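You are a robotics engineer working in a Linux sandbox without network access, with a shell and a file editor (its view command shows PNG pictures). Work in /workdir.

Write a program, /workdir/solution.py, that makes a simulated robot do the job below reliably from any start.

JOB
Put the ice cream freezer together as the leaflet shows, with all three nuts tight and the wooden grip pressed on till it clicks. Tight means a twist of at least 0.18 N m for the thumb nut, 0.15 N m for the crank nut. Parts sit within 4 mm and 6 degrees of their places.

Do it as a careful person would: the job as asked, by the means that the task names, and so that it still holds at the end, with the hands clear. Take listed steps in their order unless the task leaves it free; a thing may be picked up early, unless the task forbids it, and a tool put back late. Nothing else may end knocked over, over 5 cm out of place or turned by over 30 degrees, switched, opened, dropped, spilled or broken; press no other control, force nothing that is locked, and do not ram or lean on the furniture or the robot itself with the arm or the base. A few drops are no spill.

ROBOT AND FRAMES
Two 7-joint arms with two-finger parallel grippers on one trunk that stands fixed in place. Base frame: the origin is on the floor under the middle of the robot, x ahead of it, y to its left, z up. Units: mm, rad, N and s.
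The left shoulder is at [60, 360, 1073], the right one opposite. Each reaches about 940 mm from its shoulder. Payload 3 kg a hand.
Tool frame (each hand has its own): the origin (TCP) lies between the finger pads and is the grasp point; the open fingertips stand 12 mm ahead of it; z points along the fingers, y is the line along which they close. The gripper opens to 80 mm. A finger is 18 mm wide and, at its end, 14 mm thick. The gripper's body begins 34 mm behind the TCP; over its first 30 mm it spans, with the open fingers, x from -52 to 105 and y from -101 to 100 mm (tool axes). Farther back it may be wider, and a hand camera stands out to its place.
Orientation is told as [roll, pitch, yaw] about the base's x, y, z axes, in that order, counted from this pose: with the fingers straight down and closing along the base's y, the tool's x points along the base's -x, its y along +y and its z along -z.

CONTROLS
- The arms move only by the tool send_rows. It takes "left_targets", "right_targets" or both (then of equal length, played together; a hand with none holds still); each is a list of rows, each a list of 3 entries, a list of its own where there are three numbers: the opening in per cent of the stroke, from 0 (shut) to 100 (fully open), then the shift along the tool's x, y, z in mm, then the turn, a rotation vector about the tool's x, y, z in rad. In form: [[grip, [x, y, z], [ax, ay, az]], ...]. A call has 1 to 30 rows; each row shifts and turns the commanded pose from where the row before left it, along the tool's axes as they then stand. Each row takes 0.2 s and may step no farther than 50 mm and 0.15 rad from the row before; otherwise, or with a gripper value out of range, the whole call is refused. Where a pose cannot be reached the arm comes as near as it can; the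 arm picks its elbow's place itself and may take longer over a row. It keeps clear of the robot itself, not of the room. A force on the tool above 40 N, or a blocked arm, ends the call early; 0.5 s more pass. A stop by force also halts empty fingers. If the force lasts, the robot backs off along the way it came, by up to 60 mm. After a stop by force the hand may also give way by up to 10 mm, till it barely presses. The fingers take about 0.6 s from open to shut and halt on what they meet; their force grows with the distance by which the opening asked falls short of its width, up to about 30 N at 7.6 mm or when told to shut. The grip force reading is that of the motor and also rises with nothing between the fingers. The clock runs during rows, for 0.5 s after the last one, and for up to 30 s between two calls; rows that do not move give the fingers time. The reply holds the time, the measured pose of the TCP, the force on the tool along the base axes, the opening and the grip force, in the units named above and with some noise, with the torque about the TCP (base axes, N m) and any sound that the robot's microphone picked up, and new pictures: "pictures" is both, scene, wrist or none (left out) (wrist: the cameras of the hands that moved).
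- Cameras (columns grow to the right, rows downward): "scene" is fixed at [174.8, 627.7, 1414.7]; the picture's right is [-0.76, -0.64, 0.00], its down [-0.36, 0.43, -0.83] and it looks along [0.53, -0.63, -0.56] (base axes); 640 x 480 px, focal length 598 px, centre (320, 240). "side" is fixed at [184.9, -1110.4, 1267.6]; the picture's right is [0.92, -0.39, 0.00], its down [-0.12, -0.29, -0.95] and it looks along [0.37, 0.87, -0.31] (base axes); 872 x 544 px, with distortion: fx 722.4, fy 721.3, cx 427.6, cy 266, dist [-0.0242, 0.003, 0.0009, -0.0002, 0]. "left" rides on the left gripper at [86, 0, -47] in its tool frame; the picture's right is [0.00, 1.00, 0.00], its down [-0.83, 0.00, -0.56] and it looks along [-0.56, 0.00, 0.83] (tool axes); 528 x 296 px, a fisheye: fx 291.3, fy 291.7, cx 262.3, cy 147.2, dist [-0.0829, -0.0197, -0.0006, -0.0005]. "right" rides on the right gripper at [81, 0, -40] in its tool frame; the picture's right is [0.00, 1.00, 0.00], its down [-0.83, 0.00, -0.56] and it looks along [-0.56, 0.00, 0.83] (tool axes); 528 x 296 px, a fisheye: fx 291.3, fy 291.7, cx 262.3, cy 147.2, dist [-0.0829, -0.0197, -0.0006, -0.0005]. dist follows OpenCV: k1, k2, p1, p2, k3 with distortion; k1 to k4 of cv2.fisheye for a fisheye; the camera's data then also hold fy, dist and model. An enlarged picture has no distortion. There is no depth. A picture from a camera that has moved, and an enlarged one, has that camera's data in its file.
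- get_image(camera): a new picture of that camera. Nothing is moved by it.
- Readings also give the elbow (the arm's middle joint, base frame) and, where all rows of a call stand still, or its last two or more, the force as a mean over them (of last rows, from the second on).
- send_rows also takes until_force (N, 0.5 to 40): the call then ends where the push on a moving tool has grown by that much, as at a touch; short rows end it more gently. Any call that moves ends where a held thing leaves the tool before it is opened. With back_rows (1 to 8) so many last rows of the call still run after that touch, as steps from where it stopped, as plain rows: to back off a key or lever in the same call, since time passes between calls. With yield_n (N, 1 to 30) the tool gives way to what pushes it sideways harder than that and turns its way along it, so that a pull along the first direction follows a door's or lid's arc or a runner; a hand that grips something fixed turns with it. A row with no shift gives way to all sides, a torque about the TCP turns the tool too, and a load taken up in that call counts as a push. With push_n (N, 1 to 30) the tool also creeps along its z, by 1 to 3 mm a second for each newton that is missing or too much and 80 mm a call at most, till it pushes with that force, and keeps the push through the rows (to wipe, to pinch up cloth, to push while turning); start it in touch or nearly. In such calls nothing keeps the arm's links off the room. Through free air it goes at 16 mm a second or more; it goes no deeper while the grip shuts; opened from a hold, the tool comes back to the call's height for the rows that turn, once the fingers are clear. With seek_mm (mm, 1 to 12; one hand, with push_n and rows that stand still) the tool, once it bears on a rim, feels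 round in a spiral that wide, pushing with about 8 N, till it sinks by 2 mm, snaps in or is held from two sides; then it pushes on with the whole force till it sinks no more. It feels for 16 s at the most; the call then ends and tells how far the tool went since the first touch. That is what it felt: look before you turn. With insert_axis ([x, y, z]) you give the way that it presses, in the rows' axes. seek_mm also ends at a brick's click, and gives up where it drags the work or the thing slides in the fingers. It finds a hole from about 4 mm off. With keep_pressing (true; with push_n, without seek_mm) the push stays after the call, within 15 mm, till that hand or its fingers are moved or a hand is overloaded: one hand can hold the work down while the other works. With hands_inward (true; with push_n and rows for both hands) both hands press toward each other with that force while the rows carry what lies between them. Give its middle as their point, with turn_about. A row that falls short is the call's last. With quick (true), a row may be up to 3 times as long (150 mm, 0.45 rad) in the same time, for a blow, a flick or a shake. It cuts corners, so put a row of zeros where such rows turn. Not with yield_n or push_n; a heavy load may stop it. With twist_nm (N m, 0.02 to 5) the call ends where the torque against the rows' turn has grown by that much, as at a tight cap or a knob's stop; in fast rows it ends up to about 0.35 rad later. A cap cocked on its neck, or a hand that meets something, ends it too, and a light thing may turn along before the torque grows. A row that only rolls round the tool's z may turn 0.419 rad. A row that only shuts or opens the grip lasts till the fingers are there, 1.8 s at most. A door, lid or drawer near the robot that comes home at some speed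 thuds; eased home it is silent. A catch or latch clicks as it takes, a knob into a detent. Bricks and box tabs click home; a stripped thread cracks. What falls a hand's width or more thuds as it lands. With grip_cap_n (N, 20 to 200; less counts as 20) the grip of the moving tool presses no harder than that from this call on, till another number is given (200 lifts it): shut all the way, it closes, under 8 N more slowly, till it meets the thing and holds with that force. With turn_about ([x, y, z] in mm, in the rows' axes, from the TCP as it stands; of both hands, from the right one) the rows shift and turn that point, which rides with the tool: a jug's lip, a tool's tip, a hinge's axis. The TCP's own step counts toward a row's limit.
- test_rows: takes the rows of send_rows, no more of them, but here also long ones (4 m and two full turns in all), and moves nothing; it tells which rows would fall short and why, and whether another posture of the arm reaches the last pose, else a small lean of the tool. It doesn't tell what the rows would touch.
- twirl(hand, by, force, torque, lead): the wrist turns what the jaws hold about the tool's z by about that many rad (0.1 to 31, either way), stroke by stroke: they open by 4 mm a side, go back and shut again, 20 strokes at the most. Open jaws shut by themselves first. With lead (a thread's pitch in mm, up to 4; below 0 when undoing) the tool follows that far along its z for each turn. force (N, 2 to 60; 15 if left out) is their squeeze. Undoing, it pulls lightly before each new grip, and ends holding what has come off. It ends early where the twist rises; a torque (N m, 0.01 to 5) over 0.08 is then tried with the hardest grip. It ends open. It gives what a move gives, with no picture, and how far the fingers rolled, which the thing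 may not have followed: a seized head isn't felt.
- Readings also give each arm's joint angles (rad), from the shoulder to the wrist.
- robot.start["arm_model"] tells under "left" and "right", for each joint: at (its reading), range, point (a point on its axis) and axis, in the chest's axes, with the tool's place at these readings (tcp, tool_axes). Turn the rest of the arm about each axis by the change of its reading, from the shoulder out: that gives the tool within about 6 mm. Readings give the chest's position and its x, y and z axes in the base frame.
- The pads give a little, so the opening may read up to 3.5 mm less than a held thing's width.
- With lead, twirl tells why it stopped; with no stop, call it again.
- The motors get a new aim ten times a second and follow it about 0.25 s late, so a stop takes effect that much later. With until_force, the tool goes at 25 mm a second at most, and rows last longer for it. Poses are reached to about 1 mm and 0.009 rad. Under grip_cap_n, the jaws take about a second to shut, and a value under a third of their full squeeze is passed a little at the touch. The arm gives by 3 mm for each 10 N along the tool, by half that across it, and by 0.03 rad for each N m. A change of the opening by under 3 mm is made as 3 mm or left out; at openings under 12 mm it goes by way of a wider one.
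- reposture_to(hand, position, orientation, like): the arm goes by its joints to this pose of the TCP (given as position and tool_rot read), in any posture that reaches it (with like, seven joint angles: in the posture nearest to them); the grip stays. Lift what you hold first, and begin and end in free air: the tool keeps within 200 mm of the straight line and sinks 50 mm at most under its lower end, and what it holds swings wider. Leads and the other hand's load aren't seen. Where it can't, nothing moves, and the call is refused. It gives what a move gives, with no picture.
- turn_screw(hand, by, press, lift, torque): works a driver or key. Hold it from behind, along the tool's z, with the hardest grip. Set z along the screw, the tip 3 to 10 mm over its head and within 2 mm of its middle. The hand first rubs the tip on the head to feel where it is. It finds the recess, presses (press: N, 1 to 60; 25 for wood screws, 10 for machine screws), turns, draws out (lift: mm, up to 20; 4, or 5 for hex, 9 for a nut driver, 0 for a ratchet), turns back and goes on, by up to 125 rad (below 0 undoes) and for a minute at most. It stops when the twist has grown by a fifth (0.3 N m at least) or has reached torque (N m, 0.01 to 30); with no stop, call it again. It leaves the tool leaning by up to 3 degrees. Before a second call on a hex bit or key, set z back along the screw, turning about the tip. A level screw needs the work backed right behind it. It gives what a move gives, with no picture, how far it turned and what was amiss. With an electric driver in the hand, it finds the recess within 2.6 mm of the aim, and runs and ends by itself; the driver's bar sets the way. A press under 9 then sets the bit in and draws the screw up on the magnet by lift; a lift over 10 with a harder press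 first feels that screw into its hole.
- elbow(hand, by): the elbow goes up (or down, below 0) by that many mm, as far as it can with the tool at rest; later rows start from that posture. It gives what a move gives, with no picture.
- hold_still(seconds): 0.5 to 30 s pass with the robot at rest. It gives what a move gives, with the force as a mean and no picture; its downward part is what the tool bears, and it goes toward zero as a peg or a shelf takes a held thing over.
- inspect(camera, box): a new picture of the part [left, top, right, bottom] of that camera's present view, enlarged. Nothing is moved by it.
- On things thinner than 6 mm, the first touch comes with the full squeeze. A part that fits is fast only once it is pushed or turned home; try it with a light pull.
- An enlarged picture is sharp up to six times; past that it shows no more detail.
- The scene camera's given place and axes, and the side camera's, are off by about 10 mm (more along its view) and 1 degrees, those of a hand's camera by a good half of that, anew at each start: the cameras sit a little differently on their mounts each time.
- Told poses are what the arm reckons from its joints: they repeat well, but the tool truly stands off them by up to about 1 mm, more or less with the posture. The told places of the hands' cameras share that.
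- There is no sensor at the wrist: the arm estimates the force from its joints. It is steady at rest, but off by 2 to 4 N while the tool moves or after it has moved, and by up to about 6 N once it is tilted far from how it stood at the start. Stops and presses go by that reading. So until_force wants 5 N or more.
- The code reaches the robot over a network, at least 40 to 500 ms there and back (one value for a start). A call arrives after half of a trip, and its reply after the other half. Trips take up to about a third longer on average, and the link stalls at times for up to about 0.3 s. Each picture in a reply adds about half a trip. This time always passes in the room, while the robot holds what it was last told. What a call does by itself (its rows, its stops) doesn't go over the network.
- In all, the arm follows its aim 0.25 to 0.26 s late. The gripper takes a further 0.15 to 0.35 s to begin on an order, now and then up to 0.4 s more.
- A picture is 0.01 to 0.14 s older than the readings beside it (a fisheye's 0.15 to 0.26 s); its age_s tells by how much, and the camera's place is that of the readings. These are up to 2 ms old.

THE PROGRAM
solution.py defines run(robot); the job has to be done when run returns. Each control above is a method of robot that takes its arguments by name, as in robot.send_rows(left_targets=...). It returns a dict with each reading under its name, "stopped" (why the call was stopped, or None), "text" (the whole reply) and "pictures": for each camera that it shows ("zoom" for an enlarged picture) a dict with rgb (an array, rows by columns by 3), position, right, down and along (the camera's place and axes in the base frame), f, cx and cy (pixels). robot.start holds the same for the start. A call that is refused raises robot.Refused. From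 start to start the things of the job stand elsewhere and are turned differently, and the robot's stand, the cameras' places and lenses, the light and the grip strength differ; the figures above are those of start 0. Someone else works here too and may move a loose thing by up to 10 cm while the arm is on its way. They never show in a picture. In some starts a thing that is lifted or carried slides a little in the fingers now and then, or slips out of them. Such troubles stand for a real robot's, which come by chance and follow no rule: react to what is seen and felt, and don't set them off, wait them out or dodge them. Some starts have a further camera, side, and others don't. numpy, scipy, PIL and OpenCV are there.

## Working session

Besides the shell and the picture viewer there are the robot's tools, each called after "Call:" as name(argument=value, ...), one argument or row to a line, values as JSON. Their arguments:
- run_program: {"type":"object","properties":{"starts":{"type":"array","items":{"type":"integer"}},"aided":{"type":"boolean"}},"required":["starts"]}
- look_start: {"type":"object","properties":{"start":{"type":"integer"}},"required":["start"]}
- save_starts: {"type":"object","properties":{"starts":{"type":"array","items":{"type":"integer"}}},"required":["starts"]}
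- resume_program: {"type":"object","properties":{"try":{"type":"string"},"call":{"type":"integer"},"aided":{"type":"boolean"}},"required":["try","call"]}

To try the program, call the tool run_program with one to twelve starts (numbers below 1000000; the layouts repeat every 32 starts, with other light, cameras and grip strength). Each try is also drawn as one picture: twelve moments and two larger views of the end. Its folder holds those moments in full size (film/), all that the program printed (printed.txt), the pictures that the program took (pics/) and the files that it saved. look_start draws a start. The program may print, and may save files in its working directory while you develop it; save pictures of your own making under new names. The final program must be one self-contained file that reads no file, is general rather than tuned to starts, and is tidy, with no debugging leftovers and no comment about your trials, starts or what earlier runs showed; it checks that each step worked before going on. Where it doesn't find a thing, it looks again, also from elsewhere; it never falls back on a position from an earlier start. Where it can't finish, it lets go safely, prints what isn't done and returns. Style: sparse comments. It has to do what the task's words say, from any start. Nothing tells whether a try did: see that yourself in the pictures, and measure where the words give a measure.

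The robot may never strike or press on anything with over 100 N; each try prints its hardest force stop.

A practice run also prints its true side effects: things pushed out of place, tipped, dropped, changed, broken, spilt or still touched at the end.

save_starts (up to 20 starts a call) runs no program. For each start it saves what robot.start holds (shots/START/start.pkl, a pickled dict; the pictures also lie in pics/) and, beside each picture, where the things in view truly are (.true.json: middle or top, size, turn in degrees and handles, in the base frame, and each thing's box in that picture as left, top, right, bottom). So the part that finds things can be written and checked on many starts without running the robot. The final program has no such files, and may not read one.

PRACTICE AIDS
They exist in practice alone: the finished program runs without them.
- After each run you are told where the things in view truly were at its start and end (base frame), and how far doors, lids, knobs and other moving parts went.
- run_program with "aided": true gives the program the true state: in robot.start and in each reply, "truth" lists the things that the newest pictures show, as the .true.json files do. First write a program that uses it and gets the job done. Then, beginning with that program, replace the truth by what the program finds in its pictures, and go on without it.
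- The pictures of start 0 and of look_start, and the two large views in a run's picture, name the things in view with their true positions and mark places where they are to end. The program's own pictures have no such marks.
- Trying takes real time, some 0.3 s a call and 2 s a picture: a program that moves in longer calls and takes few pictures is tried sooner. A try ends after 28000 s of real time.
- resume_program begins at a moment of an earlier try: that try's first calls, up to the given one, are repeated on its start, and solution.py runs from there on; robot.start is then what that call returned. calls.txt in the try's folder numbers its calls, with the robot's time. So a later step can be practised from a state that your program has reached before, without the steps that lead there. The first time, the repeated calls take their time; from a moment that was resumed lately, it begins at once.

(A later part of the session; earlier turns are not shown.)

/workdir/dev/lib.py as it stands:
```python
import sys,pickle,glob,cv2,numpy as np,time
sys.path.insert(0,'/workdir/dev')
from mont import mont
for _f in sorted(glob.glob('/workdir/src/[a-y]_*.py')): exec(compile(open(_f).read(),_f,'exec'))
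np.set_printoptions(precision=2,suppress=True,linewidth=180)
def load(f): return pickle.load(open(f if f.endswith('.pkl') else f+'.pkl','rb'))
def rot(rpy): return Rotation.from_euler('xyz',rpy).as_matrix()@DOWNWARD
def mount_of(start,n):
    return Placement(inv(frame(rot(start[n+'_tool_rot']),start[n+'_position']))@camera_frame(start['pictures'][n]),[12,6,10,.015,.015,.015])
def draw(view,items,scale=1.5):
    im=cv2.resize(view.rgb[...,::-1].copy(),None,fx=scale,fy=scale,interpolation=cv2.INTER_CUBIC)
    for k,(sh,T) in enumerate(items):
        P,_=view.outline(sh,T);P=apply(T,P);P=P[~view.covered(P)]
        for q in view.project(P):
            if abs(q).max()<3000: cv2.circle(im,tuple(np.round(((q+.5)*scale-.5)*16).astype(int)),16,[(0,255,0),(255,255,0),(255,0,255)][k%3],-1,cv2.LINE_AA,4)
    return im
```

```bash
cd /workdir; cat src/e_hand.py src/f_bench.py
```

```text
# ---------------------------------------------------------------- hands

class Trouble(Exception):
    """A step did not work out."""


class Link:
    """The robot, with its latest readings and all that it has heard."""

    def __init__(self, robot):
        self.robot, self.readings, self.heard = robot, dict(robot.start), ''

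    def call(self, control, **arguments):
        try:
            reply = getattr(self.robot, control)(**arguments)
        except self.robot.Refused as refusal:
            raise Trouble(f'the robot refuses: {refusal}') from refusal
        self.readings.update(reply)
        self.heard += str(reply.get('heard', ''))
        return reply


BODY_BOXES = np.array([[(-22, -101, -50), (22, 101, -34)], [(-33, -101, -105), (33, 101, -50)],
                       [(30, -16, -110), (106, 16, -34)], [(-53, -30, -92), (-32, 30, -54)],
                       [(-88, -50, -150), (50, 50, -105)], [(-50, -50, -260), (50, 50, -150)]])


def hand_boxes(opening):
    gap = opening / 2
    fingers = [[(-9, gap, -6), (9, gap + 15, 12)], [(-9, -gap - 15, -6), (9, -gap, 12)],
               [(-10, gap + 8, -36), (10, gap + 26, -6)], [(-10, -gap - 26, -36), (10, -gap - 8, -6)]]
    return np.vstack([fingers, BODY_BOXES])


def box_distance(boxes, T, P):
    P = apply(inv(T), P)
    P = P[norm(P[:, :2], axis=1) < 136, None]
    return norm(np.maximum(boxes[:, 0] - P, P - boxes[:, 1]).clip(0), axis=2).min(initial=30)


@lru_cache(maxsize=None)
def spares(hold, shape):
    """Whether the open hand comes into the hold without touching the shape."""
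    poses = [shifted(hold.T, hold.way_out(hold.T) * distance) for distance in (0, 15, 30)]
    return min(box_distance(hand_boxes(hold.opening), T, shape.skin) for T in poses) > 1.5


@lru_cache(maxsize=None)
def righted(hold, part, upside_down):
    """The stance that the hold can turn a fallen part to: upright or nearly, or first on its side."""
    x, y, _ = np.cross(hold.T[:3, 1], UP)
    heading = np.arctan2(y, x) + pi * (hold.T[:3, 2] @ [x, y, 0] < 0)
    for k in range(3):
        stance = part.tipped(heading, pi / 2 * upside_down + k * SLANT)
        T = stance @ hold.T
        if T[2, 3] - extent(-T[2, :3], hold.opening) > 1.5 and lean_of(T) > pi - 1.1:
            return stance
    return None


def extent(way, opening):
    """How far the hand stands out from the TCP along a direction in the tool's axes."""
    return (hand_boxes(opening) * way).max(1).sum(1).max()


class Hand:
    def __init__(self, link, name):
        self.link, self.name, self.side = link, name, 1 if name == 'right' else -1
        self.shoulder = np.array(link.readings['chest position']) + [60, -360 * self.side, 0]
        self.lens = link.readings['pictures'][name]
        self.mount = Placement(inv(self.T) @ camera_frame(self.lens), [12, 6, 10, 0.008, 0.008, 0.008])
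        self.jaws, self.still = 80.0, True
        self.load = self.hold = self.carried = None

    def reading(self, name):
        return np.array(self.link.readings[f'{self.name}_{name}'], float)

    @property
    def T(self):
        R = Rotation.from_euler('xyz', self.reading('tool_rot')).as_matrix()
        return frame(R @ DOWNWARD, self.reading('position'))

    def coordinates(self, T):
        """Position, swing off the vertical, and the yaw on the branch that the wrist can take."""
        R = T[:3, :3] @ DOWNWARD
        yaw, middle = yaw_of(R), self.easy_yaw(T)
        return np.r_[T[:3, 3], turn_of(R @ spin(-yaw * UP)), middle + wrap(yaw - middle)]

    def easy_yaw(self, T):
        x, y, _ = T[:3, 3] - self.shoulder
        return np.arctan2(y, x) + self.side * pi / 4

    def wrist(self, T):
        axis = T[:3, 2]
        flange = T[:3, 3] - 207 * axis
        inward = np.cross(axis, np.cross(self.shoulder - flange, axis))
        return flange + 88 * inward / norm(inward)

    def strain(self, T):
        """Zero for an easy pose, growing toward the limits of the arm and infinite past them."""
        stretch = norm(self.wrist(T) - self.shoulder)
        twist = abs(self.coordinates(T)[6] - self.easy_yaw(T))
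        if stretch > 716 or twist > 2.55:
            return np.inf
        return max(0, stretch - 670) / 3 + 10 * max(0, twist - 1.8) + twist

    def clearance(self, T, opening, P):
        """The room between the points or the wall and the hand at pose T, with its wrist and forearm."""
        wrist = self.wrist(T)
        axle = np.cross(T[:3, 2], wrist - T[:3, 3]) / 88
        if T[2, 3] - extent(-T[2, :3], opening) < TABLE + 1.5 or wrist[2] - 55 - 45 * abs(axle[2]) < TABLE:
            return 0.0
        P = P[(norm(P[:, :2] - T[:2, 3], axis=1) < 400) & (P[:, 2] > T[2, 3] - 110)]
        housing = off_line(P, wrist - 85 * axle, wrist + 85 * axle).min(initial=99) - 62
        forearm = off_line(P, wrist, self.shoulder + 200 * UP).min(initial=99) - 55
        flank = max(T[1, 3] + extent(T[1, :3], opening), wrist[1] + 62 + 55 * abs(axle[1]))
        return min(box_distance(hand_boxes(opening), T, P), housing, forearm, WALL_Y - flank)

    def rows(self, steps):
        return [[self.jaws / 0.8, step[:3, 3].tolist(), turn_of(step[:3, :3]).tolist()] for step in steps]

    def send(self, rows, **options):
        """Tells whether the rows were stopped, which is trouble unless the options ask for it."""
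        self.still = False
        for k in range(0, len(rows), 30):
            stop = self.link.call('send_rows', **{self.name + '_targets': rows[k:k + 30]}, **options)['stopped']
            if self.load and not self.holding:
                raise Trouble(f'the {self.load.part.name} slipped out of the fingers')
            if stop and not options:
                raise Trouble(stop)
            if stop:
                return True
        return False

    def between(self, start, goal, pace):
        """Poses on the way, which begins and ends gently."""
        a = self.coordinates(start)
        way = self.coordinates(goal) - a
        n = 1 + int(max(norm(way[:3]) / pace, (norm(way[3:6]) + abs(way[6])) / 0.09))
        t = np.arange(1, n + 1)[:, None] / n
        return [frame(spin(c[3:6]) @ spin(UP * c[6]) @ DOWNWARD, c[:3]) for c in a + way * t * t * (3 - 2 * t)]

    def route(self, goals, pace):
        poses = [self.T]
        for goal in goals:
            poses += self.between(poses[-1], goal, pace)
        return self.rows([inv(a) @ b for a, b in zip(poses, poses[1:])])

    def miss(self, T):
        step = inv(self.T) @ T
        return np.hypot(norm(step[:3, 3]), 70 * norm(turn_of(step[:3, :3])))

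    def go(self, *poses, within=2.0, pace=30):
        for _ in range(4):
            self.send(self.route(poses, pace))
            poses = poses[-1:]
            if self.miss(poses[0]) < within:
                return
        if self.miss(poses[0]) > within + 2:
            raise Trouble(f'the {self.name} hand falls short of its aim')

    def feel(self, T, force=7):
        """Goes slowly toward T; tells whether it touched something."""
        return self.send(self.route([T], 6), until_force=force)

    def twist(self, opening, angle, sink, pace=0.4):
        """Rows that set the fingers, and then roll through the angle while the tool goes down by `sink`."""
        self.jaws, n = opening, 1 + int(abs(angle) / pace)
        return self.rows([np.eye(4)] + [upright(z=sink / n, yaw=angle / n)] * n)

    def bears(self, twist):
        """Whether what lies between the fingers withstands the twist."""
        reply = self.link.call('twirl', hand=self.name, by=0.8, force=60, torque=twist, lead=0.1)
        return 'torque asked' in (reply['stopped'] or '')

    def grip(self, opening):
        self.jaws = min(opening, 80)
        self.send(self.rows([np.eye(4)]))

    @property
    def holding(self):
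        width = self.hold.width
        return max(1.5, width - 4) < self.reading('opening') < width + 3

    def raise_elbow(self):
        """Brings the elbow back up where it has swung out to the side."""
        if abs(self.reading('joint angles')[2]) > 0.6:
            self.link.call('elbow', hand=self.name, by=200)

    def rest(self):
        if not self.still:
            self.link.call('hold_still', seconds=0.5)
            self.still = True

    def view(self, box):
        self.rest()
        picture = self.link.call('inspect', camera=self.name, box=[int(v) for v in box])['pictures']['zoom']
        view = View(picture, self.mount)
        view.covers.append((fingers_shape(self.reading('opening'))[0], view.tool))
        return view

    def look(self, P, margin):
        """An enlarged view of the points. Enlargements are square, so a strip sets their size."""
        self.rest()
        v = apply(inv(self.T @ self.mount.T), P)
        u = (v[:, :2] / v[:, 2:].clip(20)).clip(-1.1, 1.1)
        middle = ((u.min(0) + u.max(0)) / 2).clip((-0.9, -0.5), (0.9, 0.5))
        half = max(0.15, abs(u - middle).max() + margin / v[:, 2].mean())
        u = middle + [(-half, -0.02), (half, 0.02)]
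        r = norm(u, axis=1, keepdims=True) + 1e-9
        t, (k1, k2) = np.arctan(r), self.lens['dist'][:2]
        u = u / r * t * (1 + k1 * t ** 2 + k2 * t ** 4) * self.lens['f'] + [self.lens['cx'], self.lens['cy']]
        rows, columns = self.lens['rgb'].shape[:2]
        row = np.clip(u[:, 1].mean(), 6, rows - 6)
        return self.view([max(u[0, 0], 0), row - 6, min(u[1, 0], columns), row + 6])

    def view_fingers(self):
        return self.view([90, 230, 434, 296])

    def find_camera(self, views):
        """Finds the camera's true seat from views of the open fingers; gives the sights that tie it down."""
        edges = fingers_shape(80)[1]
        shifts = grid(spread(14, 1), spread(14, 1), spread(40, 2)) @ self.mount.guess[:3, :3].T
        dark, bright = grid([9], [-47.5, -43, 43, 47.5], [-4, 7]), grid([9], [-52, 52], [-4, 1, 6])
        score = 0
        for view in views:
            score += match(view, view.edge_maps(2), edges, view.tool, -shifts @ view.tool[:3, :3].T)
            for P, sign in ((bright, 1), (dark, -1)):
                u = np.round(view.project(apply(view.tool, P - shifts[:, None]))).astype(int).clip(0, view.size - 1)
                score += sign * np.log(view.soft.mean(2))[u[..., 1], u[..., 0]].mean(1)
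        self.mount.offset[:3] = shifts[score.argmax()]
        sights = [Sight(view, edges, Placement(np.eye(4), np.zeros(6)), riding=True) for view in views]
        fit(sights, [self.mount], (6, 4, 3, 2.5))
        return sights


# ---------------------------------------------------------------- keeping track of the things

SURE = 0.62
LOOKOUTS = (680, 230), (610, 390), (660, 60)


class Bench:
    """What is known of the things on the table, and the ways to look at them."""

    def __init__(self, robot):
        self.link = Link(robot)
        self.left, self.right = self.hands = [Hand(self.link, name) for name in ('left', 'right')]
        self.things = [Thing(part) for part in
                       (TUB, BRIDGE, LID, CAN, CRANK, THUMB_NUT, THUMB_NUT, DASHER, GRIP, CRANK_NUT)]
        self.tub, self.bridge, self.lid, self.can, self.crank, *self.thumb_nuts = self.things[:7]
        self.dasher, self.grip, self.crank_nut = self.things[7:]
        self.tub.seat = np.eye(4)
        self.site, self.phantoms, self.failures = None, [], Counter()

    def others(self, thing=None):
        held = [hand.load for hand in self.hands]
        return [t for t in self.things if t is not thing and t.T is not None and t not in held]

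    def loose(self, thing=None):
        return [t for t in self.others(thing) if t.seat is None]

    def scene(self, thing=None):
        return [(t.part.shape, t.T) for t in self.others(thing) if not (t if t.seat is None else self.tub).lost]

    def obstacles(self, thing=None):
        return skins(self.others(thing))

    def place(self, thing, T):
        """Notes a thing's pose; what is mounted on it goes with it."""
        for rider in {self.tub: self.others(thing), self.crank: [self.grip]}.get(thing, ()):
            if rider.seat is not None:
                rider.T = T @ inv(thing.T) @ rider.T
        thing.T, thing.lost = T, False

    def appearance(self, thing):
        """The part to look for and what may hide it. The tub is taken with all that is fixed on it."""
        if thing is not self.tub or thing.T is None:
            return thing.part, self.scene(thing)
        fixed = [t for t in (self.tub, self.lid, self.bridge, *self.thumb_nuts) if t.seat is not None]
        inside = [self.can] * (self.can.seat is not None and self.lid.seat is None)
        part = copy(TUB)
        part.shape = Assembly([(t.part.shape, inv(thing.T) @ t.T) for t in fixed + inside])
        return part, [(t.part.shape, t.T) for t in self.loose() if not t.lost]

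    def passes(self, hand, start, goal):
        """Whether the hand and its load keep well clear on the way. Low down, the ends may be tight."""
        P = self.obstacles()
        tree = cKDTree(P)
        for T in hand.between(start, goal, 10):
            room = hand.clearance(T, hand.hold.width if hand.load else hand.jaws, P)
            if hand.load:
                skin = apply(T @ hand.carried, hand.load.part.shape.skin)
                room = min(room, tree.query(skin, distance_upper_bound=30)[0].min(), 3 * (skin[:, 2].min() - TABLE))
            ends = [norm((T - end)[:3, 3]) for end in (start, goal) if end[2, 3] < TABLE + 50]
            if room < min([24] + [1 + distance / 5 for distance in ends]):
                return False
        return True

    def travel(self, hand, T, within=2.0):
        """Goes up, across and down to T: with a load as low as is safe, else above all loose things."""
        start = hand.T
        height = max(start[2, 3] + 12, T[2, 3]) if hand.load else TABLE + 215
        while height < TABLE + 380 and not self.passes(hand, raised(start, height), raised(T, height)):
            height += 15
        hand.go(raised(start, height), raised(T, height), T, within=within)

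    def park(self, hand):
        T = tool_pose((540, -460 * hand.side, 1080))
        if hand.miss(T) > 10:
            hand.raise_elbow()
            self.travel(hand, T, within=8)

    def call_up(self, hand):
        self.park(self.left if hand is self.right else self.right)

    def overview(self, hand, lookout=LOOKOUTS[0]):
        hand.jaws = 80
        self.travel(hand, tool_pose((lookout[0], -lookout[1] * hand.side, 1080), tilt=-0.35), within=8)
        return hand.view([72, 0, 452, 296])

    def search(self, thing, views, stances):
        """Looks for a thing all over the views; of like finds, the one nearest to where it was counts."""
        part, others = self.appearance(thing)
        taken = [t.heart for t in self.others(thing) if not t.lost and t.seat is None] + self.phantoms
        found = [recognise(view, part, T, others) for view in views for stance in stances
                 for T in scan(view, part, stance, others)[:6]]
        found = [(T, score) for T, score in found
< truncated lines 329-468 >
...   return strain + 2 * max(0, 22 - room) + 15 * self.failures[hand, hold] if room >= least else np.inf

    def grasps(self, part, T, holds, P, least=5):
        """The ways to take a part that stands at T, as (effort, hand, hold)."""
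        for hold in holds:
            tool = T @ hold.T
            tilt = pi - lean_of(tool)
            if tilt < 1.2 and abs(tool[2, 1]) < 0.2 and spares(hold, part.shape):
                for hand in self.hands:
                    effort = self.effort(hand, hold, tool, P, least) + 50 * tilt
                    if effort < np.inf:
                        yield effort, hand, hold

    def best_grasps(self, thing, holds, least=5):
        grasps = self.grasps(thing.part, thing.T, holds, self.obstacles(thing), least)
        return sorted(grasps, key=lambda option: option[0])

    def take(self, hand, thing, hold):
        def pose(distance):
            T = thing.T @ hold.T
            return shifted(T, hold.way_out(T) * distance)

        self.call_up(hand)
        hand.jaws, views = hold.opening, []
        hover = 24 + ((thing.skin - pose(0)[:3, 3]) @ hold.way_out(pose(0))).max()
        self.failures[hand, hold] += 1
        for distance, reach in ((hover + 60, 10), (hover, 4)):
            hand.go(pose(distance)) if views else self.travel(hand, pose(distance))
            views.append(hand.look(thing.skin, 12))
            self.measure(thing, views, thing.heart, reach)
        hand.go(pose(hover - 8), within=0.6)
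        if hand.feel(pose(0)):
            raise Trouble(f'something is in the way of the fingers at the {thing.part.name}')
        hand.go(pose(0), within=0.7)
        hand.grip(0)
        hand.hold, hand.carried = hold, inv(hand.T) @ thing.T
        if not hand.holding:
            raise Trouble(f'the fingers missed the {thing.part.name}')
        self.failures[hand, hold] -= 1
        hand.carried = shifted(hand.carried, [0, -(hand.carried @ hold.T)[1, 3], 0])
        hand.load = thing

    def let_go(self, hand, T):
        """Opens the fingers and draws them clear of the thing, which then stands at T."""
        thing, hand.load = hand.load, None
        self.place(thing, T)
        hand.grip(hand.hold.opening)
        way = hand.hold.way_out(hand.T)
        hand.go(shifted(hand.T, way * (30 + ((thing.skin - hand.T[:3, 3]) @ way).max())), pace=15, within=4)

    def set_down(self, hand, place):
        T = place @ inv(hand.carried)
        if apply(hand.T @ hand.carried, hand.load.part.shape.skin)[:, 2].min() > TABLE + 15:
            hand.go(raised(hand.T, TABLE + 320), within=8)
        self.travel(hand, shifted(T, UP * 12))
        hand.feel(shifted(T, UP * -6), 6)
        self.let_go(hand, place)

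    def in_way(self, skin, place):
        """Whether the tub would come too near to the points on its way to the place."""
        limit = 128 if skin[:, 2].max() > TABLE + 120 else min(98, off_way(skin, self.tub.T, self.tub.T).min() - 1)
        return off_way(skin, self.tub.T, place).min() < limit

    def handy(self, thing, T, P, least):
        """Whether the thing could be taken from T to be mounted or righted, among the points and beside the freezer."""
        part, freezer = thing.part, [TUB.shape.skin]
        if thing not in (self.can, self.dasher, self.bridge):
            freezer += [BRIDGE.shape.skin + 135 * UP, DASHER.shape.skin + 23 * UP]
        if lean_of(T) > 0.5:
            holds = [hold for hold in part.pinches if righted(hold, part, lean_of(T) > 2.5) is not None]
        else:
            holds, T = part.holds, upright(*T[:2, 3], TABLE, yaw_of(T))
        return any(self.grasps(part, T, holds, np.vstack([P, apply(self.site, np.vstack(freezer))]), least))

    def free_places(self, thing, hand, stance, shunned):
        """Poses in this stance with room round them, off the tub's way and the table's edge, the nearest first."""
        spots, skin = grid(*SPOTS), apply(stance, thing.part.shape.skin)
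        room = np.minimum(off_way(spots, self.tub.T, self.site) - 150, spots[:, 0] - TABLE_X[0] - 35)
        for other in self.others(thing):
            margin = 50 if max(skin[:, 2].max(), other.top - TABLE) > 60 else 22
            room = np.minimum(room, cKDTree(other.skin[:, :2]).query(spots)[0] - margin)
        if shunned is not None:
            room = np.minimum(room, cKDTree(shunned[:, :2]).query(spots)[0] - BERTH - skin[:, 2].max())
        places = grid(np.arange(580, 861, 15), np.arange(-495, 496, 15), spread(pi / 2, pi / 6))
        elsewhere = norm(places[:, :2] - thing.heart[:2], axis=1) > 25 * (not thing.fallen)
        places = places[elsewhere & (norm(places[:, :2] - hand.shoulder[:2], axis=1) < 740)]
        P = (places @ [1, 1j, 0])[:, None] + np.exp(1j * places[:, 2:]) * (skin[::1 + len(skin) // 60] @ [1, 1j, 0])
        cells = [np.searchsorted(axis[:-1], values) for axis, values in zip(SPOTS, (P.real, P.imag))]
        room = room.reshape(len(SPOTS[0]), -1)[tuple(cells)].min(1)
        cost = norm(places[:, :2] - thing.heart[:2], axis=1) + 20 * abs(places[:, 2]) - 5 * room.clip(0, 25)
        return (upright(x, y, TABLE, turn) @ stance for x, y, turn in places[room > 0][np.argsort(cost[room > 0])])

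    def free_place(self, thing, hand, hold, stance, shunned=None):
        """The nearest place that is free and handy, and that the hold can bring the thing to."""
        turn = hand.coordinates(thing.T @ hold.T)[6] - hand.coordinates(stance @ hold.T)[6]
        P = self.obstacles(thing)
        for T in islice(self.free_places(thing, hand, upright(yaw=turn) @ stance, shunned), 0, 1500, 5):
            if self.effort(hand, hold, T @ hold.T, P, 10) < 30 and self.handy(thing, T, P, 14):
                return T
        return None

    def moves(self, thing):
        """Lists of ways to carry the thing off, as (effort, hand, hold, stance to end in); the better kinds first."""
        part = thing.part
        if thing.fallen:
            grasps = self.best_grasps(thing, part.pinches, 3)
            stances = [righted(hold, part, lean_of(thing.T) > 2.5) for _, _, hold in grasps]
            yield [(effort + 150 * lean_of(stance), hand, hold, stance)
                   for (effort, hand, hold), stance in zip(grasps, stances) if stance is not None]
        stance = min(part.stances, key=lambda stance: norm(stance[2, :3] - thing.T[2, :3]))
        for holds in (part.holds, part.pinches):
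            yield [(*grasp, stance) for grasp in self.best_grasps(thing, holds, 3)]

    def relocate(self, thing, shunned=None):
        """Carries the thing to a free place, well away from the shunned points; tells whether there was a way."""
        if self.beyond_reach(thing):
            self.fetch(thing)
        fallen = thing.fallen
        for moves in self.moves(thing):
            options = []
            for hand in self.hands:
                own = sorted((move for move in moves if move[1] is hand), key=lambda move: move[0])
                for effort, _, hold, stance in own[:2] + own[2:12:4]:
                    place = self.free_place(thing, hand, hold, stance, shunned)
                    if place is not None:
                        options.append((effort + 0.2 * norm((place - thing.T)[:2, 3]), hand, hold, place))
            if options:
                _, hand, hold, place = min(options, key=lambda option: option[0])
                self.take(hand, thing, hold)
                self.set_down(hand, place)
                thing.lost = fallen
                return True
        return False

    def beyond_reach(self, thing):
        return not any(self.grasps(thing.part, thing.T, thing.part.holds + thing.part.pinches, NOTHING))

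    def lanes(self, bridge):
        """Ways to push the crank arm under the bridge and draw it back, as (effort, hand, hold, pose, pull)."""
        P = skins(t for t in self.others() if t.seat is not None)
        for effort, hand, hold in self.best_grasps(self.crank, PIN_HOLDS):
            x, y, _ = bridge.heart - hand.shoulder
            pull = np.hypot(x, y) - 850
            for swerve in spread(0.45, 0.15):
                T = upright(*bridge.heart[:2], TABLE + 7, np.arctan2(y, x) + pi + swerve)
                extra = max(self.effort(hand, hold, T @ upright(back) @ hold.T, P) for back in (0, pull + 50))
                if extra < np.inf and cKDTree(P).query(bridge.skin + pull * T[:3, 0])[0].min() > 8:
                    yield effort + extra + 30 * abs(swerve), hand, hold, T, pull

    def fetch(self, thing):
        """Brings the bridge in from beyond reach: the crank arm, held by its pin, lifts it under the arch."""
        crank = self.crank
        if thing is not self.bridge or thing.fallen:
            raise Trouble(f'the {thing.part.name} is out of reach')
        lane = None if crank.fallen else min(self.lanes(thing), key=lambda option: option[0], default=None)
        if lane is None:
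            self.move_aside(crank)
            raise Trouble('there was no way to fetch the bridge')
        _, hand, hold, T, pull = lane
        way = T[:3, 0]
        swept = np.vstack([thing.skin + pull * way, T[:3, 3] + np.arange(0, pull + 270, 10)[:, None] * way])
        for other in self.loose():
            gap = cKDTree(swept[:, :2]).query(other.skin[:, :2])[0].min()
            if other not in (thing, crank) and gap < 2 * (other.top - TABLE):
                self.relocate(other, swept)
        self.take(hand, crank, hold)
        T = T @ inv(hand.carried)
        self.travel(hand, shifted(T, 50 * way), within=1)
        thing.lost = True
        if not hand.feel(T):
            lift = 15 * UP
            hand.go(*[shifted(T, step) for step in (lift, lift + pull * way, pull * way)], pace=4)
            thing.T = shifted(thing.T, pull * way)
        hand.go(shifted(T, (pull + 50) * way), pace=8)
        self.put_away(hand)
        self.find(thing)

    def put_away(self, hand):
        thing = hand.load
        place = self.free_place(thing, hand, hand.hold, np.eye(4))
        self.set_down(hand, thing.T if place is None else place)

    def drag_tub(self, places):
        """Drags the tub to the first of the places that it can be brought to; tells whether there was one."""
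        tub, P = self.tub, skins(self.loose())
        grasps = self.best_grasps(tub, TUB.holds)
        for place in places:
            options = [(effort + self.effort(hand, hold, place @ hold.T, P) + 40 * (hold.width > 20), hand, hold)
                       for effort, hand, hold in grasps
                       if all(hand.clearance(T, hold.width, P) > 5
                              for T in hand.between(tub.T @ hold.T, place @ hold.T, 25))]
            effort, hand, hold = min(options, key=lambda option: option[0], default=(np.inf, None, None))
            if effort < np.inf:
                self.take(hand, tub, hold)
                hand.go(upright(*place[:2, 3], tub.T[2, 3], yaw_of(place)) @ inv(hand.carried), pace=8, within=3)
                self.let_go(hand, place)
                tub.lost = True
                self.find(tub)
                return True
        return False

    def make_room(self, thing):
        """Moves the neighbour that hems the thing in the most and can be moved."""
        tree = cKDTree(thing.skin[:, :2])
        gaps = {t: tree.query(t.skin[:, :2])[0].min() - (t.top - TABLE) / 2 for t in [self.tub, *self.loose(thing)]}
        for neighbour in sorted(gaps, key=gaps.get)[:4]:
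            if neighbour is self.tub:
                places = [shifted(self.tub.T, way) for way in grid(spread(120, 30), spread(120, 30), [0])]
                places = [T for T in places if 640 < T[0, 3] < 810 and norm((T - self.tub.T)[:3, 3]) > 50
                          and not any(self.in_way(t.skin, T) for t in self.loose())]
                if self.drag_tub(sorted(places, key=lambda T: -tree.query(T[:2, 3])[0])[:12]):
                    return
            elif gaps[neighbour] < BERTH and not neighbour.lost and self.relocate(neighbour, thing.skin):
                return
        raise Trouble(f'there is no room to take the {thing.part.name}')

    def move_aside(self, thing):
        for _ in range(4):
            if thing.lost or thing.on_table:
                self.find(thing)
            if self.relocate(thing):
                return
            self.make_room(thing)
        raise Trouble(f'the {thing.part.name} cannot be moved')

    def choose_site(self):
        """Both hands work over the tub's middle, and the right one brings a nut to either stud."""
        jobs = (self.left, 0, 330), (self.right, 0, 300), (self.right, 102, 200), (self.right, -102, 200)
        tub, hearts = self.tub.T, np.array([t.heart for t in self.loose()]).reshape(-1, 3)

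        def cost(site):
            strain = sum(hand.strain(tool_pose(apply(site, (x, 0, z)), hand.easy_yaw(site))) for hand, x, z in jobs)
            crowding = (190 - off_way(hearts, tub, site)).clip(0).sum()
            return strain + 0.1 * norm((site - tub)[:3, 3]) + 20 * abs(yaw_of(inv(site) @ tub)) + 0.3 * crowding

        return min((upright(x, y, TABLE, yaw_of(tub) + turn)
                    for x, y, turn in grid(np.arange(660, 761, 10), spread(50, 10), spread(0.3, 0.15))), key=cost)

    def bring_tub(self):
        """Clears the tub's way and draws it to its site, unless it stands there."""
        if self.tub.lost:
            self.find(self.tub)
        self.site = self.choose_site() if self.site is None else self.site
        off = inv(self.site) @ self.tub.T
        if norm(off[:2, 3]) < (20 if self.can.seat is None else 40) and abs(yaw_of(off)) < 0.3:
            return
        self.find_missing()
        for thing in sorted(self.loose(), key=lambda t: -t.top):
            if self.in_way(thing.skin, self.site):
                self.move_aside(thing)
            elif not self.handy(thing, thing.T, NOTHING, 10):
                self.find(thing)
                self.relocate(thing)
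        self.find(self.tub)
        if any(self.in_way(t.skin, self.site) for t in self.loose()):
            raise Trouble("something has come into the tub's way")
        if not self.drag_tub([self.site]):
            self.move_aside(min(self.loose(), key=lambda t: off_way(t.skin, self.tub.T, self.site).min() - t.top))
            raise Trouble('there was no room to take hold of the tub')

    def recover(self):
        """Leaves both hands empty and clear of the things."""
        for hand in self.hands:
            thing = hand.load
            if thing and thing is not self.tub and hand.holding:
                try:
                    self.set_down(hand, thing.T) if thing.on_table else self.put_away(hand)
                except Trouble:
                    if hand.load and hand.holding:
                        hand.feel(shifted(hand.T, UP * (TABLE - hand.T[2, 3])))
            if thing:
                thing.lost, hand.load = True, None
            hand.grip(max(hand.jaws, hand.reading('opening') + 12))
            hand.go(raised(hand.T, 1020), within=30)
```

```bash
cd /workdir; sed -n 85,240p src/f_bench.py
```

```text
    def search(self, thing, views, stances):
        """Looks for a thing all over the views; of like finds, the one nearest to where it was counts."""
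        part, others = self.appearance(thing)
        taken = [t.heart for t in self.others(thing) if not t.lost and t.seat is None] + self.phantoms
        found = [recognise(view, part, T, others) for view in views for stance in stances
                 for T in scan(view, part, stance, others)[:6]]
        found = [(T, score) for T, score in found
                 if score > SURE and all(norm((apply(T, part.heart) - spot)[:2]) > 18 for spot in taken)]
        if found:
            T = max(found, key=lambda f: f[1] - (thing.T is not None and norm((f[0] - thing.T)[:2, 3]) / 2000))[0]
            self.place(thing, T @ upright(yaw=pi) if thing is self.tub and yaw_of(T) > 0 else T)

    def review(self, view):
        """Checks the things on the table that the view should show, and looks for those that are lost."""
        for thing in self.others():
            if thing.lost or not thing.on_table:
                continue
            part, others = self.appearance(thing)
            shown, least, leeway = (0.5, SURE, (24, 0.5)) if thing is self.tub else (0.8, 0.5, ())
            if view.shown(part.shape, thing.T, others) > shown:
                T, score = recognise(view, part, thing.T, others, *leeway)
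                if score > least:
                    self.place(thing, T)
                thing.lost = score <= least
        for thing in self.things:
            if thing.lost and thing is self.crank and thing.seat is not None:
                self.follow_crank(view)
            elif thing.lost:
                self.search(thing, [view], thing.part.stances)
                thing.doubtful = len(thing.part.stances) > 1

    def follow_crank(self, view):
        """Finds which way the mounted crank points."""
        crank = self.crank
        shape = Assembly([(t.part.shape, inv(crank.T) @ t.T) for t in (crank, self.grip) if t.seat is not None])
        others = [(t.part.shape, t.T) for t in [self.crank_nut] if t.seat is not None]
        T, agreement = locate([view], shape, crank.T, crank.T[:3, 3], (4, 4, 0), spread(pi, 0.04)[:, None] * UP,
                              ON_TABLE, behind=others, thrift=0.01)
        if agreement > 0.55 and view.shown(shape, T, []) > 0.9:
            self.place(crank, T)

    def vantages(self, thing):
        """The poses from which a hand's camera has the thing close by, as (cost, hand, pose), the best first."""
        others, P, options = self.scene(thing), self.obstacles(), []
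        for hand in self.hands:
            for distance, yaw, tilt in grid((190, 260, 330), COMPASS[::2], (0, 0.3, 0.6)):
                T = tool_pose(0, yaw, tilt)
                T = shifted(T, thing.heart - apply(T @ hand.mount.T, (0, 0, distance)))
                if hand.strain(T) < 12 and T[0, 3] > 450 and hand.clearance(T, 80, P) > 24:
                    hidden = hidden_by(others, thing.heart + ring(0, 0, 12, 8), (T @ hand.mount.T)[:3, 3]).mean()
                    options.append((hand.strain(T) + 30 * hidden + distance / 40 + 5 * tilt, hand, T))
        return sorted(options, key=lambda option: option[0])

    def study(self, thing):
        """Tells from two sides, close by, how a thing rests; it is lost again if it is not there."""
        options = self.vantages(thing)
        if options:
            _, hand, first = options[0]
            second = min(options, key=lambda option: option[0] + 1000 * (option[1] is not hand)
                         + 40 * max(0, 1.2 - abs(yaw_of(option[2] @ inv(first)))))[2]
            self.call_up(hand)
            hand.jaws, views = 80, []
            for T in (first, second):
                self.travel(hand, T, within=15)
                views.append(hand.look(thing.skin, 25))
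            T, agreement = best_stance(views, thing.part, thing.heart, self.scene(thing))
            if agreement > 0.55:
                thing.T, thing.doubtful = T, False
                return
        thing.lost = True
        self.phantoms.append(thing.heart)

    def find(self, thing):
        """Has a fresh look at the thing's part of the table, and goes on looking till it is found."""
        hands = self.hands if thing.T is None or thing.T[1, 3] > 0 else self.hands[::-1]
        self.phantoms = []
        for lookout in LOOKOUTS[::-1] if thing is self.tub else LOOKOUTS:
            for hand in hands:
                self.call_up(hand)
                self.review(self.overview(hand, lookout))
                if thing.doubtful and not thing.lost:
                    self.study(thing)
                if not thing.lost:
                    return
        raise Trouble(f'the {thing.part.name} is nowhere to be seen')

    def find_missing(self):
        for thing in self.things:
            if thing.lost or thing.doubtful:
                with suppress(Trouble):
                    self.find(thing)

    def get_bearings(self):
        """Finds where the cameras truly sit, from the fingers and the tub, and then all things."""
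        fingers = [[hand.view_fingers()] for hand in self.hands]
        views = []
        for hand in self.hands:
            hand.go(tool_pose((hand.T[0, 3], -hand.side * LOOKOUTS[0][1], 1080)), within=8)
        for hand, seen in zip(self.hands, fingers):
            views.append(self.overview(hand))
            seen[:] = hand.find_camera(seen + [hand.view_fingers()])
        self.search(self.tub, views, TUB.stances)
        if self.tub.lost:
            self.find(self.tub)
        for hand, seen in zip(self.hands, fingers):
            self.call_up(hand)
            x, y = np.clip(self.tub.T[:2, 3], (680, -60), (810, 60))
            tub, sights = Placement(self.tub.T, (9, 9, 0.5, 0.001, 0.001, 0.05)), []
            for T in (tool_pose((x - 70, y - 30 * hand.side, 1030)),
                      frame(spin([0, -0.4, 0]), (x - 110, y - 10 * hand.side, 1030)) @ tool_pose(0, 2.6 * hand.side)):
                hand.go(T)
                sights.append(Sight(hand.look(self.tub.skin, 10), TUB.shape, tub, trust=0.05))
            fit(seen + sights, [hand.mount, tub], (8, 6, 4, 3, 2.5))
            self.place(self.tub, tub.T)
        for thing in self.things:
            if thing.lost:
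                self.search(thing, views, thing.part.stances[:1])
        self.find_missing()

    def measure(self, thing, views, pivot, reach=6, rise=2, lean=0.002, turn=0.06):
        """Fits a thing in close views; the arm's own errors go into its pose."""
        turn *= bool(thing.part.period_in(thing.T))
        turns = [UP * a + thing.T[:3, 1] * b for a in spread(turn, 0.03) for b in spread(0.12 * (lean > 0.05), 0.06)]
        T, agreement = locate(views, thing.part.shape, thing.T, pivot, (reach, reach, rise), turns,
                              (reach, reach, rise, lean, lean, turn), behind=self.scene(thing))
        if agreement < 0.5:
            thing.lost = thing.seat is None or thing is self.crank
            raise Trouble(f'the {thing.part.name} is not where it was expected')
        self.place(thing, T)


# ---------------------------------------------------------------- taking and moving things

SPOTS = np.arange(500, 1000, 5), np.arange(-650, 650, 5)
BERTH = 100


class Handler(Bench):
    """Takes things, stands them up and clears the way, so that the tub stands at a site in easy reach."""

    def effort(self, hand, hold, T, P, least=5, rises=(0, 30, 70, 120)):
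        """How awkward it is to get to tool pose T and away among the points; infinite where it can't be done."""
        strain, room = max(hand.strain(T), hand.strain(shifted(T, hold.way_out(T) * rises[-1]))), np.inf
        for way in {tuple(rise * way) for rise in rises for way in (UP, hold.way_out(T))}:
            if strain < np.inf and room >= least:
                room = min(room, hand.clearance(shifted(T, way), hold.opening, P))
        return strain + 2 * max(0, 22 - room) + 15 * self.failures[hand, hold] if room >= least else np.inf

    def grasps(self, part, T, holds, P, least=5):
        """The ways to take a part that stands at T, as (effort, hand, hold)."""
        for hold in holds:
            tool = T @ hold.T
            tilt = pi - lean_of(tool)
            if tilt < 1.2 and abs(tool[2, 1]) < 0.2 and spares(hold, part.shape):
                for hand in self.hands:
```

```bash
cd /workdir; cat src/g_job.py; cat dev/t69.py; cat dev/off1.py
```

```text
# ---------------------------------------------------------------- the leaflet's steps

CRANK_YAW = -pi / 3
THREAD = 6
NUDGES = np.vstack([np.zeros(3), ring(0, 0, 1.1, 6)[[0, 2, 4, 3, 5, 1]]])


class Joint:
    """How a thing goes to its seat in the tub's frame.

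    At `clear` above the seat it moves freely, and held `aside` it lets the camera see the guides
    within `span` of the seat. Each stage is a guide to follow and the height to go down to.
    """

    def __init__(self, thing, seat, clear, aside, span, *stages):
        self.thing, self.seat, self.stages = thing, seat, stages
        self.clear, self.aside, self.span = clear, aside, span
        self.guides = list(dict.fromkeys(guide for guide, _ in stages))
        self.way = None

    def goal(self, turn, guide=None, rise=0.0):
        seats = [g.T @ inv(g.seat) @ self.seat for g in (guide or self.guides[-1], self.guides[-1])]
        return upright(*seats[0][:3, 3] + UP * rise, yaw_of(seats[1]) + turn)

    def peeks(self, T):
        return [shifted(T, UP * self.clear + side * self.aside * T[:3, 1]) for side in (1, -1)]

    def focus(self, guide):
        P = guide.skin
        P = P[norm(P[:, :2] - self.goal(0, guide)[:2, 3], axis=1) < self.span]
        return P[P[:, 2] > P[:, 2].max() - 45]


class Job(Handler):
    def steps(self):
        tub, can, dasher, crank = self.tub, self.can, self.dasher, self.crank
        arm = upright(z=178, yaw=CRANK_YAW)

        def mounting(thing, *joint):
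            return f'mounting the {thing.part.name}', partial(self.mount, Joint(thing, *joint))

        yield 'finding the parts', self.get_bearings
        yield 'drawing the tub within reach', self.bring_tub
        yield mounting(can, upright(z=20), 155, 30, 120, (tub, 17), (tub, 0))
        yield mounting(dasher, upright(z=23, yaw=CRANK_YAW), 152, 45, 45, (can, 121), (can, 60), (can, 0))
        yield mounting(self.lid, upright(z=130), 90, 62, 45, (dasher, 80), (dasher, 40), (can, 20), (can, 10))
        yield mounting(self.bridge, upright(z=135), 82, 40, 120, (dasher, 50), (dasher, 31), (tub, 28), (tub, 0))
        for nut, x in zip(self.thumb_nuts, (102, -102)):
            yield mounting(nut, upright(x, z=148), 28, 30, 20, (tub, 16), (tub, 0))
            yield 'tightening the thumb nut', partial(self.tighten_thumb_nut, nut)
        yield mounting(crank, arm, 42, 35, 10, (dasher, 31), (dasher, 14), (dasher, 0))
        yield mounting(self.crank_nut, upright(z=196), 28, 35, 10, (dasher, 13), (dasher, 0))
        yield 'tightening the crank nut', self.tighten_crank_nut
        yield mounting(self.grip, arm @ upright(80, z=13), 40, 32, 15, (crank, 29), (crank, 0))
        yield 'pressing the wooden grip on', self.press_grip
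        yield 'setting the crank as shown', self.set_crank

    def plan(self, joint):
        """The easiest way to take the thing and mount it: hand, hold and the turn about its seat."""
        thing, P = joint.thing, self.obstacles(joint.thing)
        turns = np.arange(0, 2 * pi - 0.01, thing.part.period or pi / 12)
        last = joint.stages[-1][1]
        best, choice = np.inf, None
        for effort, hand, hold in [] if thing.fallen else self.best_grasps(thing, thing.part.holds):
            if effort >= best:
                break
            for turn in turns:
                T = joint.goal(turn) @ hold.T
                total = effort + max(hand.strain(peek) for peek in joint.peeks(T))
                if total < best:
                    total += self.effort(hand, hold, shifted(T, UP * last), P, 0.5, (0, 25, joint.clear))
                if total < best:
                    best, choice = total, (hand, hold, turn)
        return choice

    def prepare(self, joint):
        """Finds the thing, and moves it where that is needed, till there is a plan."""
        thing = joint.thing
        for _ in range(5):
            self.bring_tub()
            if thing.lost or thing.on_table:
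                self.find(thing)
            choice = self.plan(joint)
            if choice:
                return choice
            self.move_aside(thing)
        raise Trouble(f'there is no way to mount the {thing.part.name}')

    def mount(self, joint):
        try:
            joint.way = hand, hold, turn = self.prepare(joint)
        except Trouble:
            if not (joint.way and joint.thing.lost):
                raise
            # It may have slipped onto its seat.
            self.confirm(joint)
            return
        self.take(hand, joint.thing, hold)
        for nudge in NUDGES:
            self.take_aim(hand, joint, turn)
            if self.insert(hand, joint, turn, nudge):
                break
        else:
            raise Trouble(f'the {joint.thing.part.name} does not go on')
        self.let_go(hand, hand.T @ hand.carried)
        self.confirm(joint)

    def confirm(self, joint):
        thing, (hand, hold, turn) = joint.thing, joint.way
        self.call_up(hand)
        thing.T, views = joint.goal(0), []
        P = thing.skin[thing.skin[:, 2] > thing.top - 45]
        for T in joint.peeks(joint.goal(turn) @ hold.T):
            hand.go(raised(hand.T, T[2, 3]), T)
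            views.append(hand.look(P, 10))
        self.measure(thing, views, P.mean(0), 10, 8, lean=0.1 if thing in (self.lid, self.crank) else 0.002)
        if thing is self.grip:
            # The crank turns freely under it.
            x, y, _ = (thing.T - self.crank.T)[:3, 3]
            self.place(self.crank, upright(*self.crank.T[:3, 3], np.arctan2(y, x)))
        error = (thing.T - joint.goal(0))[:3, 3]
        if norm(error[:2]) > 3.5 or abs(error[2]) > 3 or lean_of(thing.T) > (0.2 if thing is self.crank else 0.06):
            raise Trouble(f'the {thing.part.name} does not sit properly')
        thing.seat = joint.seat

    def take_aim(self, hand, joint, turn):
        """Measures the guides and the thing in the hand, from either side of the seat."""
        thing, views = joint.thing, {t: [] for t in (joint.thing, *joint.guides)}
        for k, T in enumerate(joint.peeks(joint.goal(turn) @ inv(hand.carried))):
            hand.go(T) if k else self.travel(hand, T)
            views[thing].append(hand.look(apply(hand.T @ hand.carried, thing.part.shape.skin), 6))
            for guide in joint.guides:
                views[guide].append(hand.look(joint.focus(guide), 10))
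        turns = spread(0.12, 0.04)[:, None] * [0, 1, 0]
        hand.carried, agreement = locate(views.pop(thing), thing.part.shape, hand.carried, np.zeros(3), (4, 0, 6), turns,
                                         (1, 0.3, 1, 0.01, 0.03, 0.01), riding=True)
        if agreement < 0.5:
            raise Trouble(f'the {thing.part.name} has shifted in the fingers')
        for guide in joint.guides[::-1]:
            for view in views[guide]:
                view.covers.append((thing.part.shape, view.tool @ hand.carried))
            self.measure(guide, views[guide], joint.focus(guide).mean(0))

    def insert(self, hand, joint, turn, nudge):
        """Lowers the thing stage by stage; tells whether it came down to its seat."""
        def pose(guide, rise):
            return shifted(joint.goal(turn, guide, rise) @ inv(hand.carried), nudge)

        hand.go(pose(joint.guides[0], joint.clear))
        hand.go(pose(*joint.stages[0]), within=0.35, pace=15)
        for guide, rise in joint.stages[1:]:
            goal = pose(guide, rise)
            if hand.feel(shifted(goal, UP * (-4 if rise == 0 else 0))) and hand.T[2, 3] > goal[2, 3] + 2.5:
                hand.go(raised(hand.T, pose(guide, joint.clear)[2, 3]), pace=10)
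                return False
        return True

    def regard(self, hand, thing, yaw, above=(0, 0, 17), **slack):
        """Measures a mounted thing on the way down to a point of it."""
        views, point = [], apply(thing.T, above)
        for rise in (90, 35):
            T = tool_pose(point + UP * rise, yaw)
            hand.go(T) if views else self.travel(hand, T)
            views.append(hand.look(thing.skin, 10))
        self.measure(thing, views, thing.heart, **slack)

    def screw(self, hand, fork, nut, yaw, sweep, twist):
        """Turns the nut down in strokes round the tool's yaw, till it bears the twist and the fingers slip on it."""
        def rewind():
            *_, height, _, _, _, angle = hand.coordinates(hand.T) - hand.coordinates(T)
            return hand.twist(opening, angle, height)

        def stroke(pace):
            return hand.twist(0, sweep, sweep / (2 * pi), pace)

        def turn(rows, **options):
            stopped = hand.send(rows, **options)
            if not hand.holding:
                raise Trouble(f'the fingers missed the {nut.part.name}')
            return stopped

        hand.hold = nut.part.holds[0]
        hand.jaws = opening = hand.hold.width + 9
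        self.regard(hand, nut, yaw, rise=6)
        seated = self.tub.T[2, 3] + nut.seat[2, 3] - THREAD
        T = tool_pose(nut.T[:3, 3] + 14.5 * UP, yaw + sweep / 2)
        hand.go(shifted(T, UP * 24), within=0.5)
        if hand.feel(T):
            raise Trouble(f'something is in the way of the fingers at the {nut.part.name}')
        hand.go(T, within=0.6)
        for _ in range(int((min(nut.T[2, 3] - seated, THREAD) - 0.7) * 2 * pi / sweep)):
            turn(rewind() + stroke(0.4))
        for _ in range(24):
            turn(rewind() + hand.twist(0, 0, 0))
            if turn(stroke(0.12)[1:], twist_nm=twist):
                hand.send(rewind())
                if hand.bears(twist + 0.01):
                    break
        else:
            raise Trouble(f'the {nut.part.name} does not get tight')
        fork.grip(0)
        for _ in range(2):
            turn(rewind() + stroke(0.12))
        hand.grip(opening)
        hand.go(shifted(hand.T, UP * 50), pace=15)
        nut.T[2, 3] = seated
        self.regard(hand, nut, yaw, rise=6)
        if nut.T[2, 3] > seated + 3:
            raise Trouble(f'the {nut.part.name} is stuck above its seat')

    def tighten(self, nut, hand, yaw, sweep, twist, lever, width):
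        """The other hand stands round the lever like a fork, so that nothing turns along with the nut."""
        fork = self.left if hand is self.right else self.right
        x, y, _ = self.tub.T[:3, 3] - lever
        T = tool_pose(lever, np.arctan2(y, x), 0.85)
        self.call_up(fork)
        fork.jaws = width + 20
        self.travel(fork, backed(T, 45), within=0.8)
        try:
            if fork.feel(T):
                raise Trouble(f'something is in the way of the {fork.name} fingers')
            fork.grip(width + 4)
            self.screw(hand, fork, nut, yaw, sweep, twist)
        finally:
            fork.grip(width + 20)
            fork.go(backed(T, 90), pace=15, within=10)
            self.park(fork)
        self.park(hand)

    def tighten_thumb_nut(self, nut):
        x, y, _ = (self.tub.T - nut.T)[:3, 3]
        ear = apply(self.tub.T, (-1.04 * nut.seat[0, 3], 0, 134))
        self.tighten(nut, self.left if y < 0 else self.right, np.arctan2(y, x), 2.2, 0.18, ear, 28)

    def regard_crank(self):
        self.call_up(self.right)
        self.right.jaws = 60
        self.regard(self.right, self.crank, yaw_of(self.crank.T) + pi, (50, 0, 60),
                    reach=12, rise=6, lean=0.1, turn=0.12)

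    def tighten_crank_nut(self):
        self.regard_crank()
        crank, nut, yaw = self.crank, self.crank_nut, yaw_of(self.crank.T)
        level = upright(*crank.T[:2, 3], self.tub.T[2, 3] + crank.seat[2, 3], yaw)
        self.tighten(nut, self.left, yaw, 1.6, 0.15, apply(level, (80, 0, 7)), 25)
        self.place(crank, level)
        self.regard_crank()

    def press_grip(self):
        hand, grip, yaw = self.right, self.grip, yaw_of(self.crank.T) + pi
        self.call_up(hand)
        hand.jaws = 40
        self.regard(hand, grip, yaw, (0, 0, 35))
        hand.grip(0)
        T = tool_pose(apply(grip.T, (0, 0, 54)), yaw)
        hand.go(shifted(T, UP * 8), within=0.5)
        self.link.heard, free = '', hand.reading('contact_force')[2]
        hand.feel(shifted(T, UP * -10), 6)
        for _ in range(25):
            hand.send(hand.rows([upright(z=1)] * 2 + [np.eye(4)] * 2))
            if hand.reading('contact_force')[2] - free > (24 if self.link.heard else 33):
                break
        else:
            raise Trouble('the wooden grip does not bear a press')
        hand.go(shifted(T, UP * 40), pace=10)

    def set_crank(self):
        """Leads the crank by its wooden grip to where the leaflet shows it."""
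        hand, crank = self.right, self.crank
        self.find(self.tub)
        for _ in range(3):
            self.regard_crank()
            error = wrap(yaw_of(self.tub.T) + CRANK_YAW - yaw_of(crank.T))
            if abs(error) < 0.04:
                return
            hub, hold = upright(*crank.T[:3, 3], yaw_of(crank.T)), tool_pose((80, 0, 47), pi)
            hand.jaws = 44
            hand.go(shifted(hub @ hold, UP * 30), within=0.8)
            if hand.feel(hub @ hold):
                raise Trouble('something is in the way of the fingers at the wooden grip')
            hand.grip(28)
            hand.go(hub @ upright(yaw=error + 0.01 * np.sign(error)) @ hold, pace=5, within=1)
            hand.grip(44)
            hand.go(shifted(hand.T, UP * 40))
            self.place(crank, hub @ upright(yaw=error))
        raise Trouble('the crank does not stay where it is led')

    def work(self):
        steps = list(self.steps())
        for k, (name, step) in enumerate(steps):
            if not self.attempt(name, step):
                print('Not done:', ', '.join(name for name, _ in steps[k:]))
                with suppress(Trouble):
                    self.recover()
                break
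        for hand in self.hands:
            with suppress(Trouble):
                self.park(hand)

    def attempt(self, name, step):
        for again in range(8):
            try:
                if again:
                    self.recover()
                if again and self.site is not None:
                    self.find(self.tub)
                step()
                return True
            except Trouble as trouble:
                print(f'While {name}: {trouble}.')
        return False


def run(robot):
    Job(robot).work()
exec(open('/workdir/dev/off1.py').read())
run='036_start69'; st=state(run,86); M=mounts(st)
parts=[TUB, BRIDGE, LID, CAN, CRANK, THUMB_NUT, THUMB_NUT, DASHER, GRIP, CRANK_NUT]
others=[(p.shape,T) for p,(T,_,_) in zip(parts,st['things']) if p is not CAN]
for c in (107,126,146):
    j=json.load(open(f'/workdir/runs/{run}/pics/'+pics(run)[c][:-3]+'json'))
    v=view(run,c,M[0 if j['position'][1]>0 else 1]); v.covers.append((fingers_shape(80)[0],v.tool))
    for stc in CAN.stances:
      for G in scan(v,CAN,stc,others)[:4]:
        T,s=recognise(v,CAN,G,others); part=CAN; radius=CAN.radius(T)
        body = apply(T, part.heart + 0.85 * (part.shape.skin - part.heart)); around = ring(0, 0, radius + 9, 40) + [*apply(T, part.heart)[:2], TABLE]
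        print(c,G[:3,3].round(),T[:3,3].round(),'score',round(s,2),'shown',round(v.shown(CAN.shape,T,others),2),'tint',round(v.share(STEEL,body,others),2),'bare',round(v.share(BARE,around,[*others,(CAN.shape,T)]),2))
exec(open('/workdir/dev/lib.py').read())
import json,os
def pics(run):
    names=sorted([f for f in os.listdir(f'/workdir/runs/{run}/pics') if f.endswith('zoom.png')],key=lambda f:int(f.split('_')[0]))
    calls=[int(l.split()[0]) for l in open(f'/workdir/runs/{run}/calls.txt') if l.split()[-1]=='inspect']
    return dict(zip(calls,names))
def state(run,c): return load(f'/workdir/runs/{run}/state{c}')
def view(run,c,mount):
    f=f'/workdir/runs/{run}/pics/'+pics(run)[c];j=json.load(open(f[:-3]+'json'))
    j['rgb']=cv2.imread(f)[...,::-1].copy()
    return View(j,mount)
def mounts(st):
    out=[]
    for g,o in st['mounts']:
        m=Placement(g,[12,6,10,.008,.008,.008]);m.offset=o.copy();out.append(m)
    return out
```

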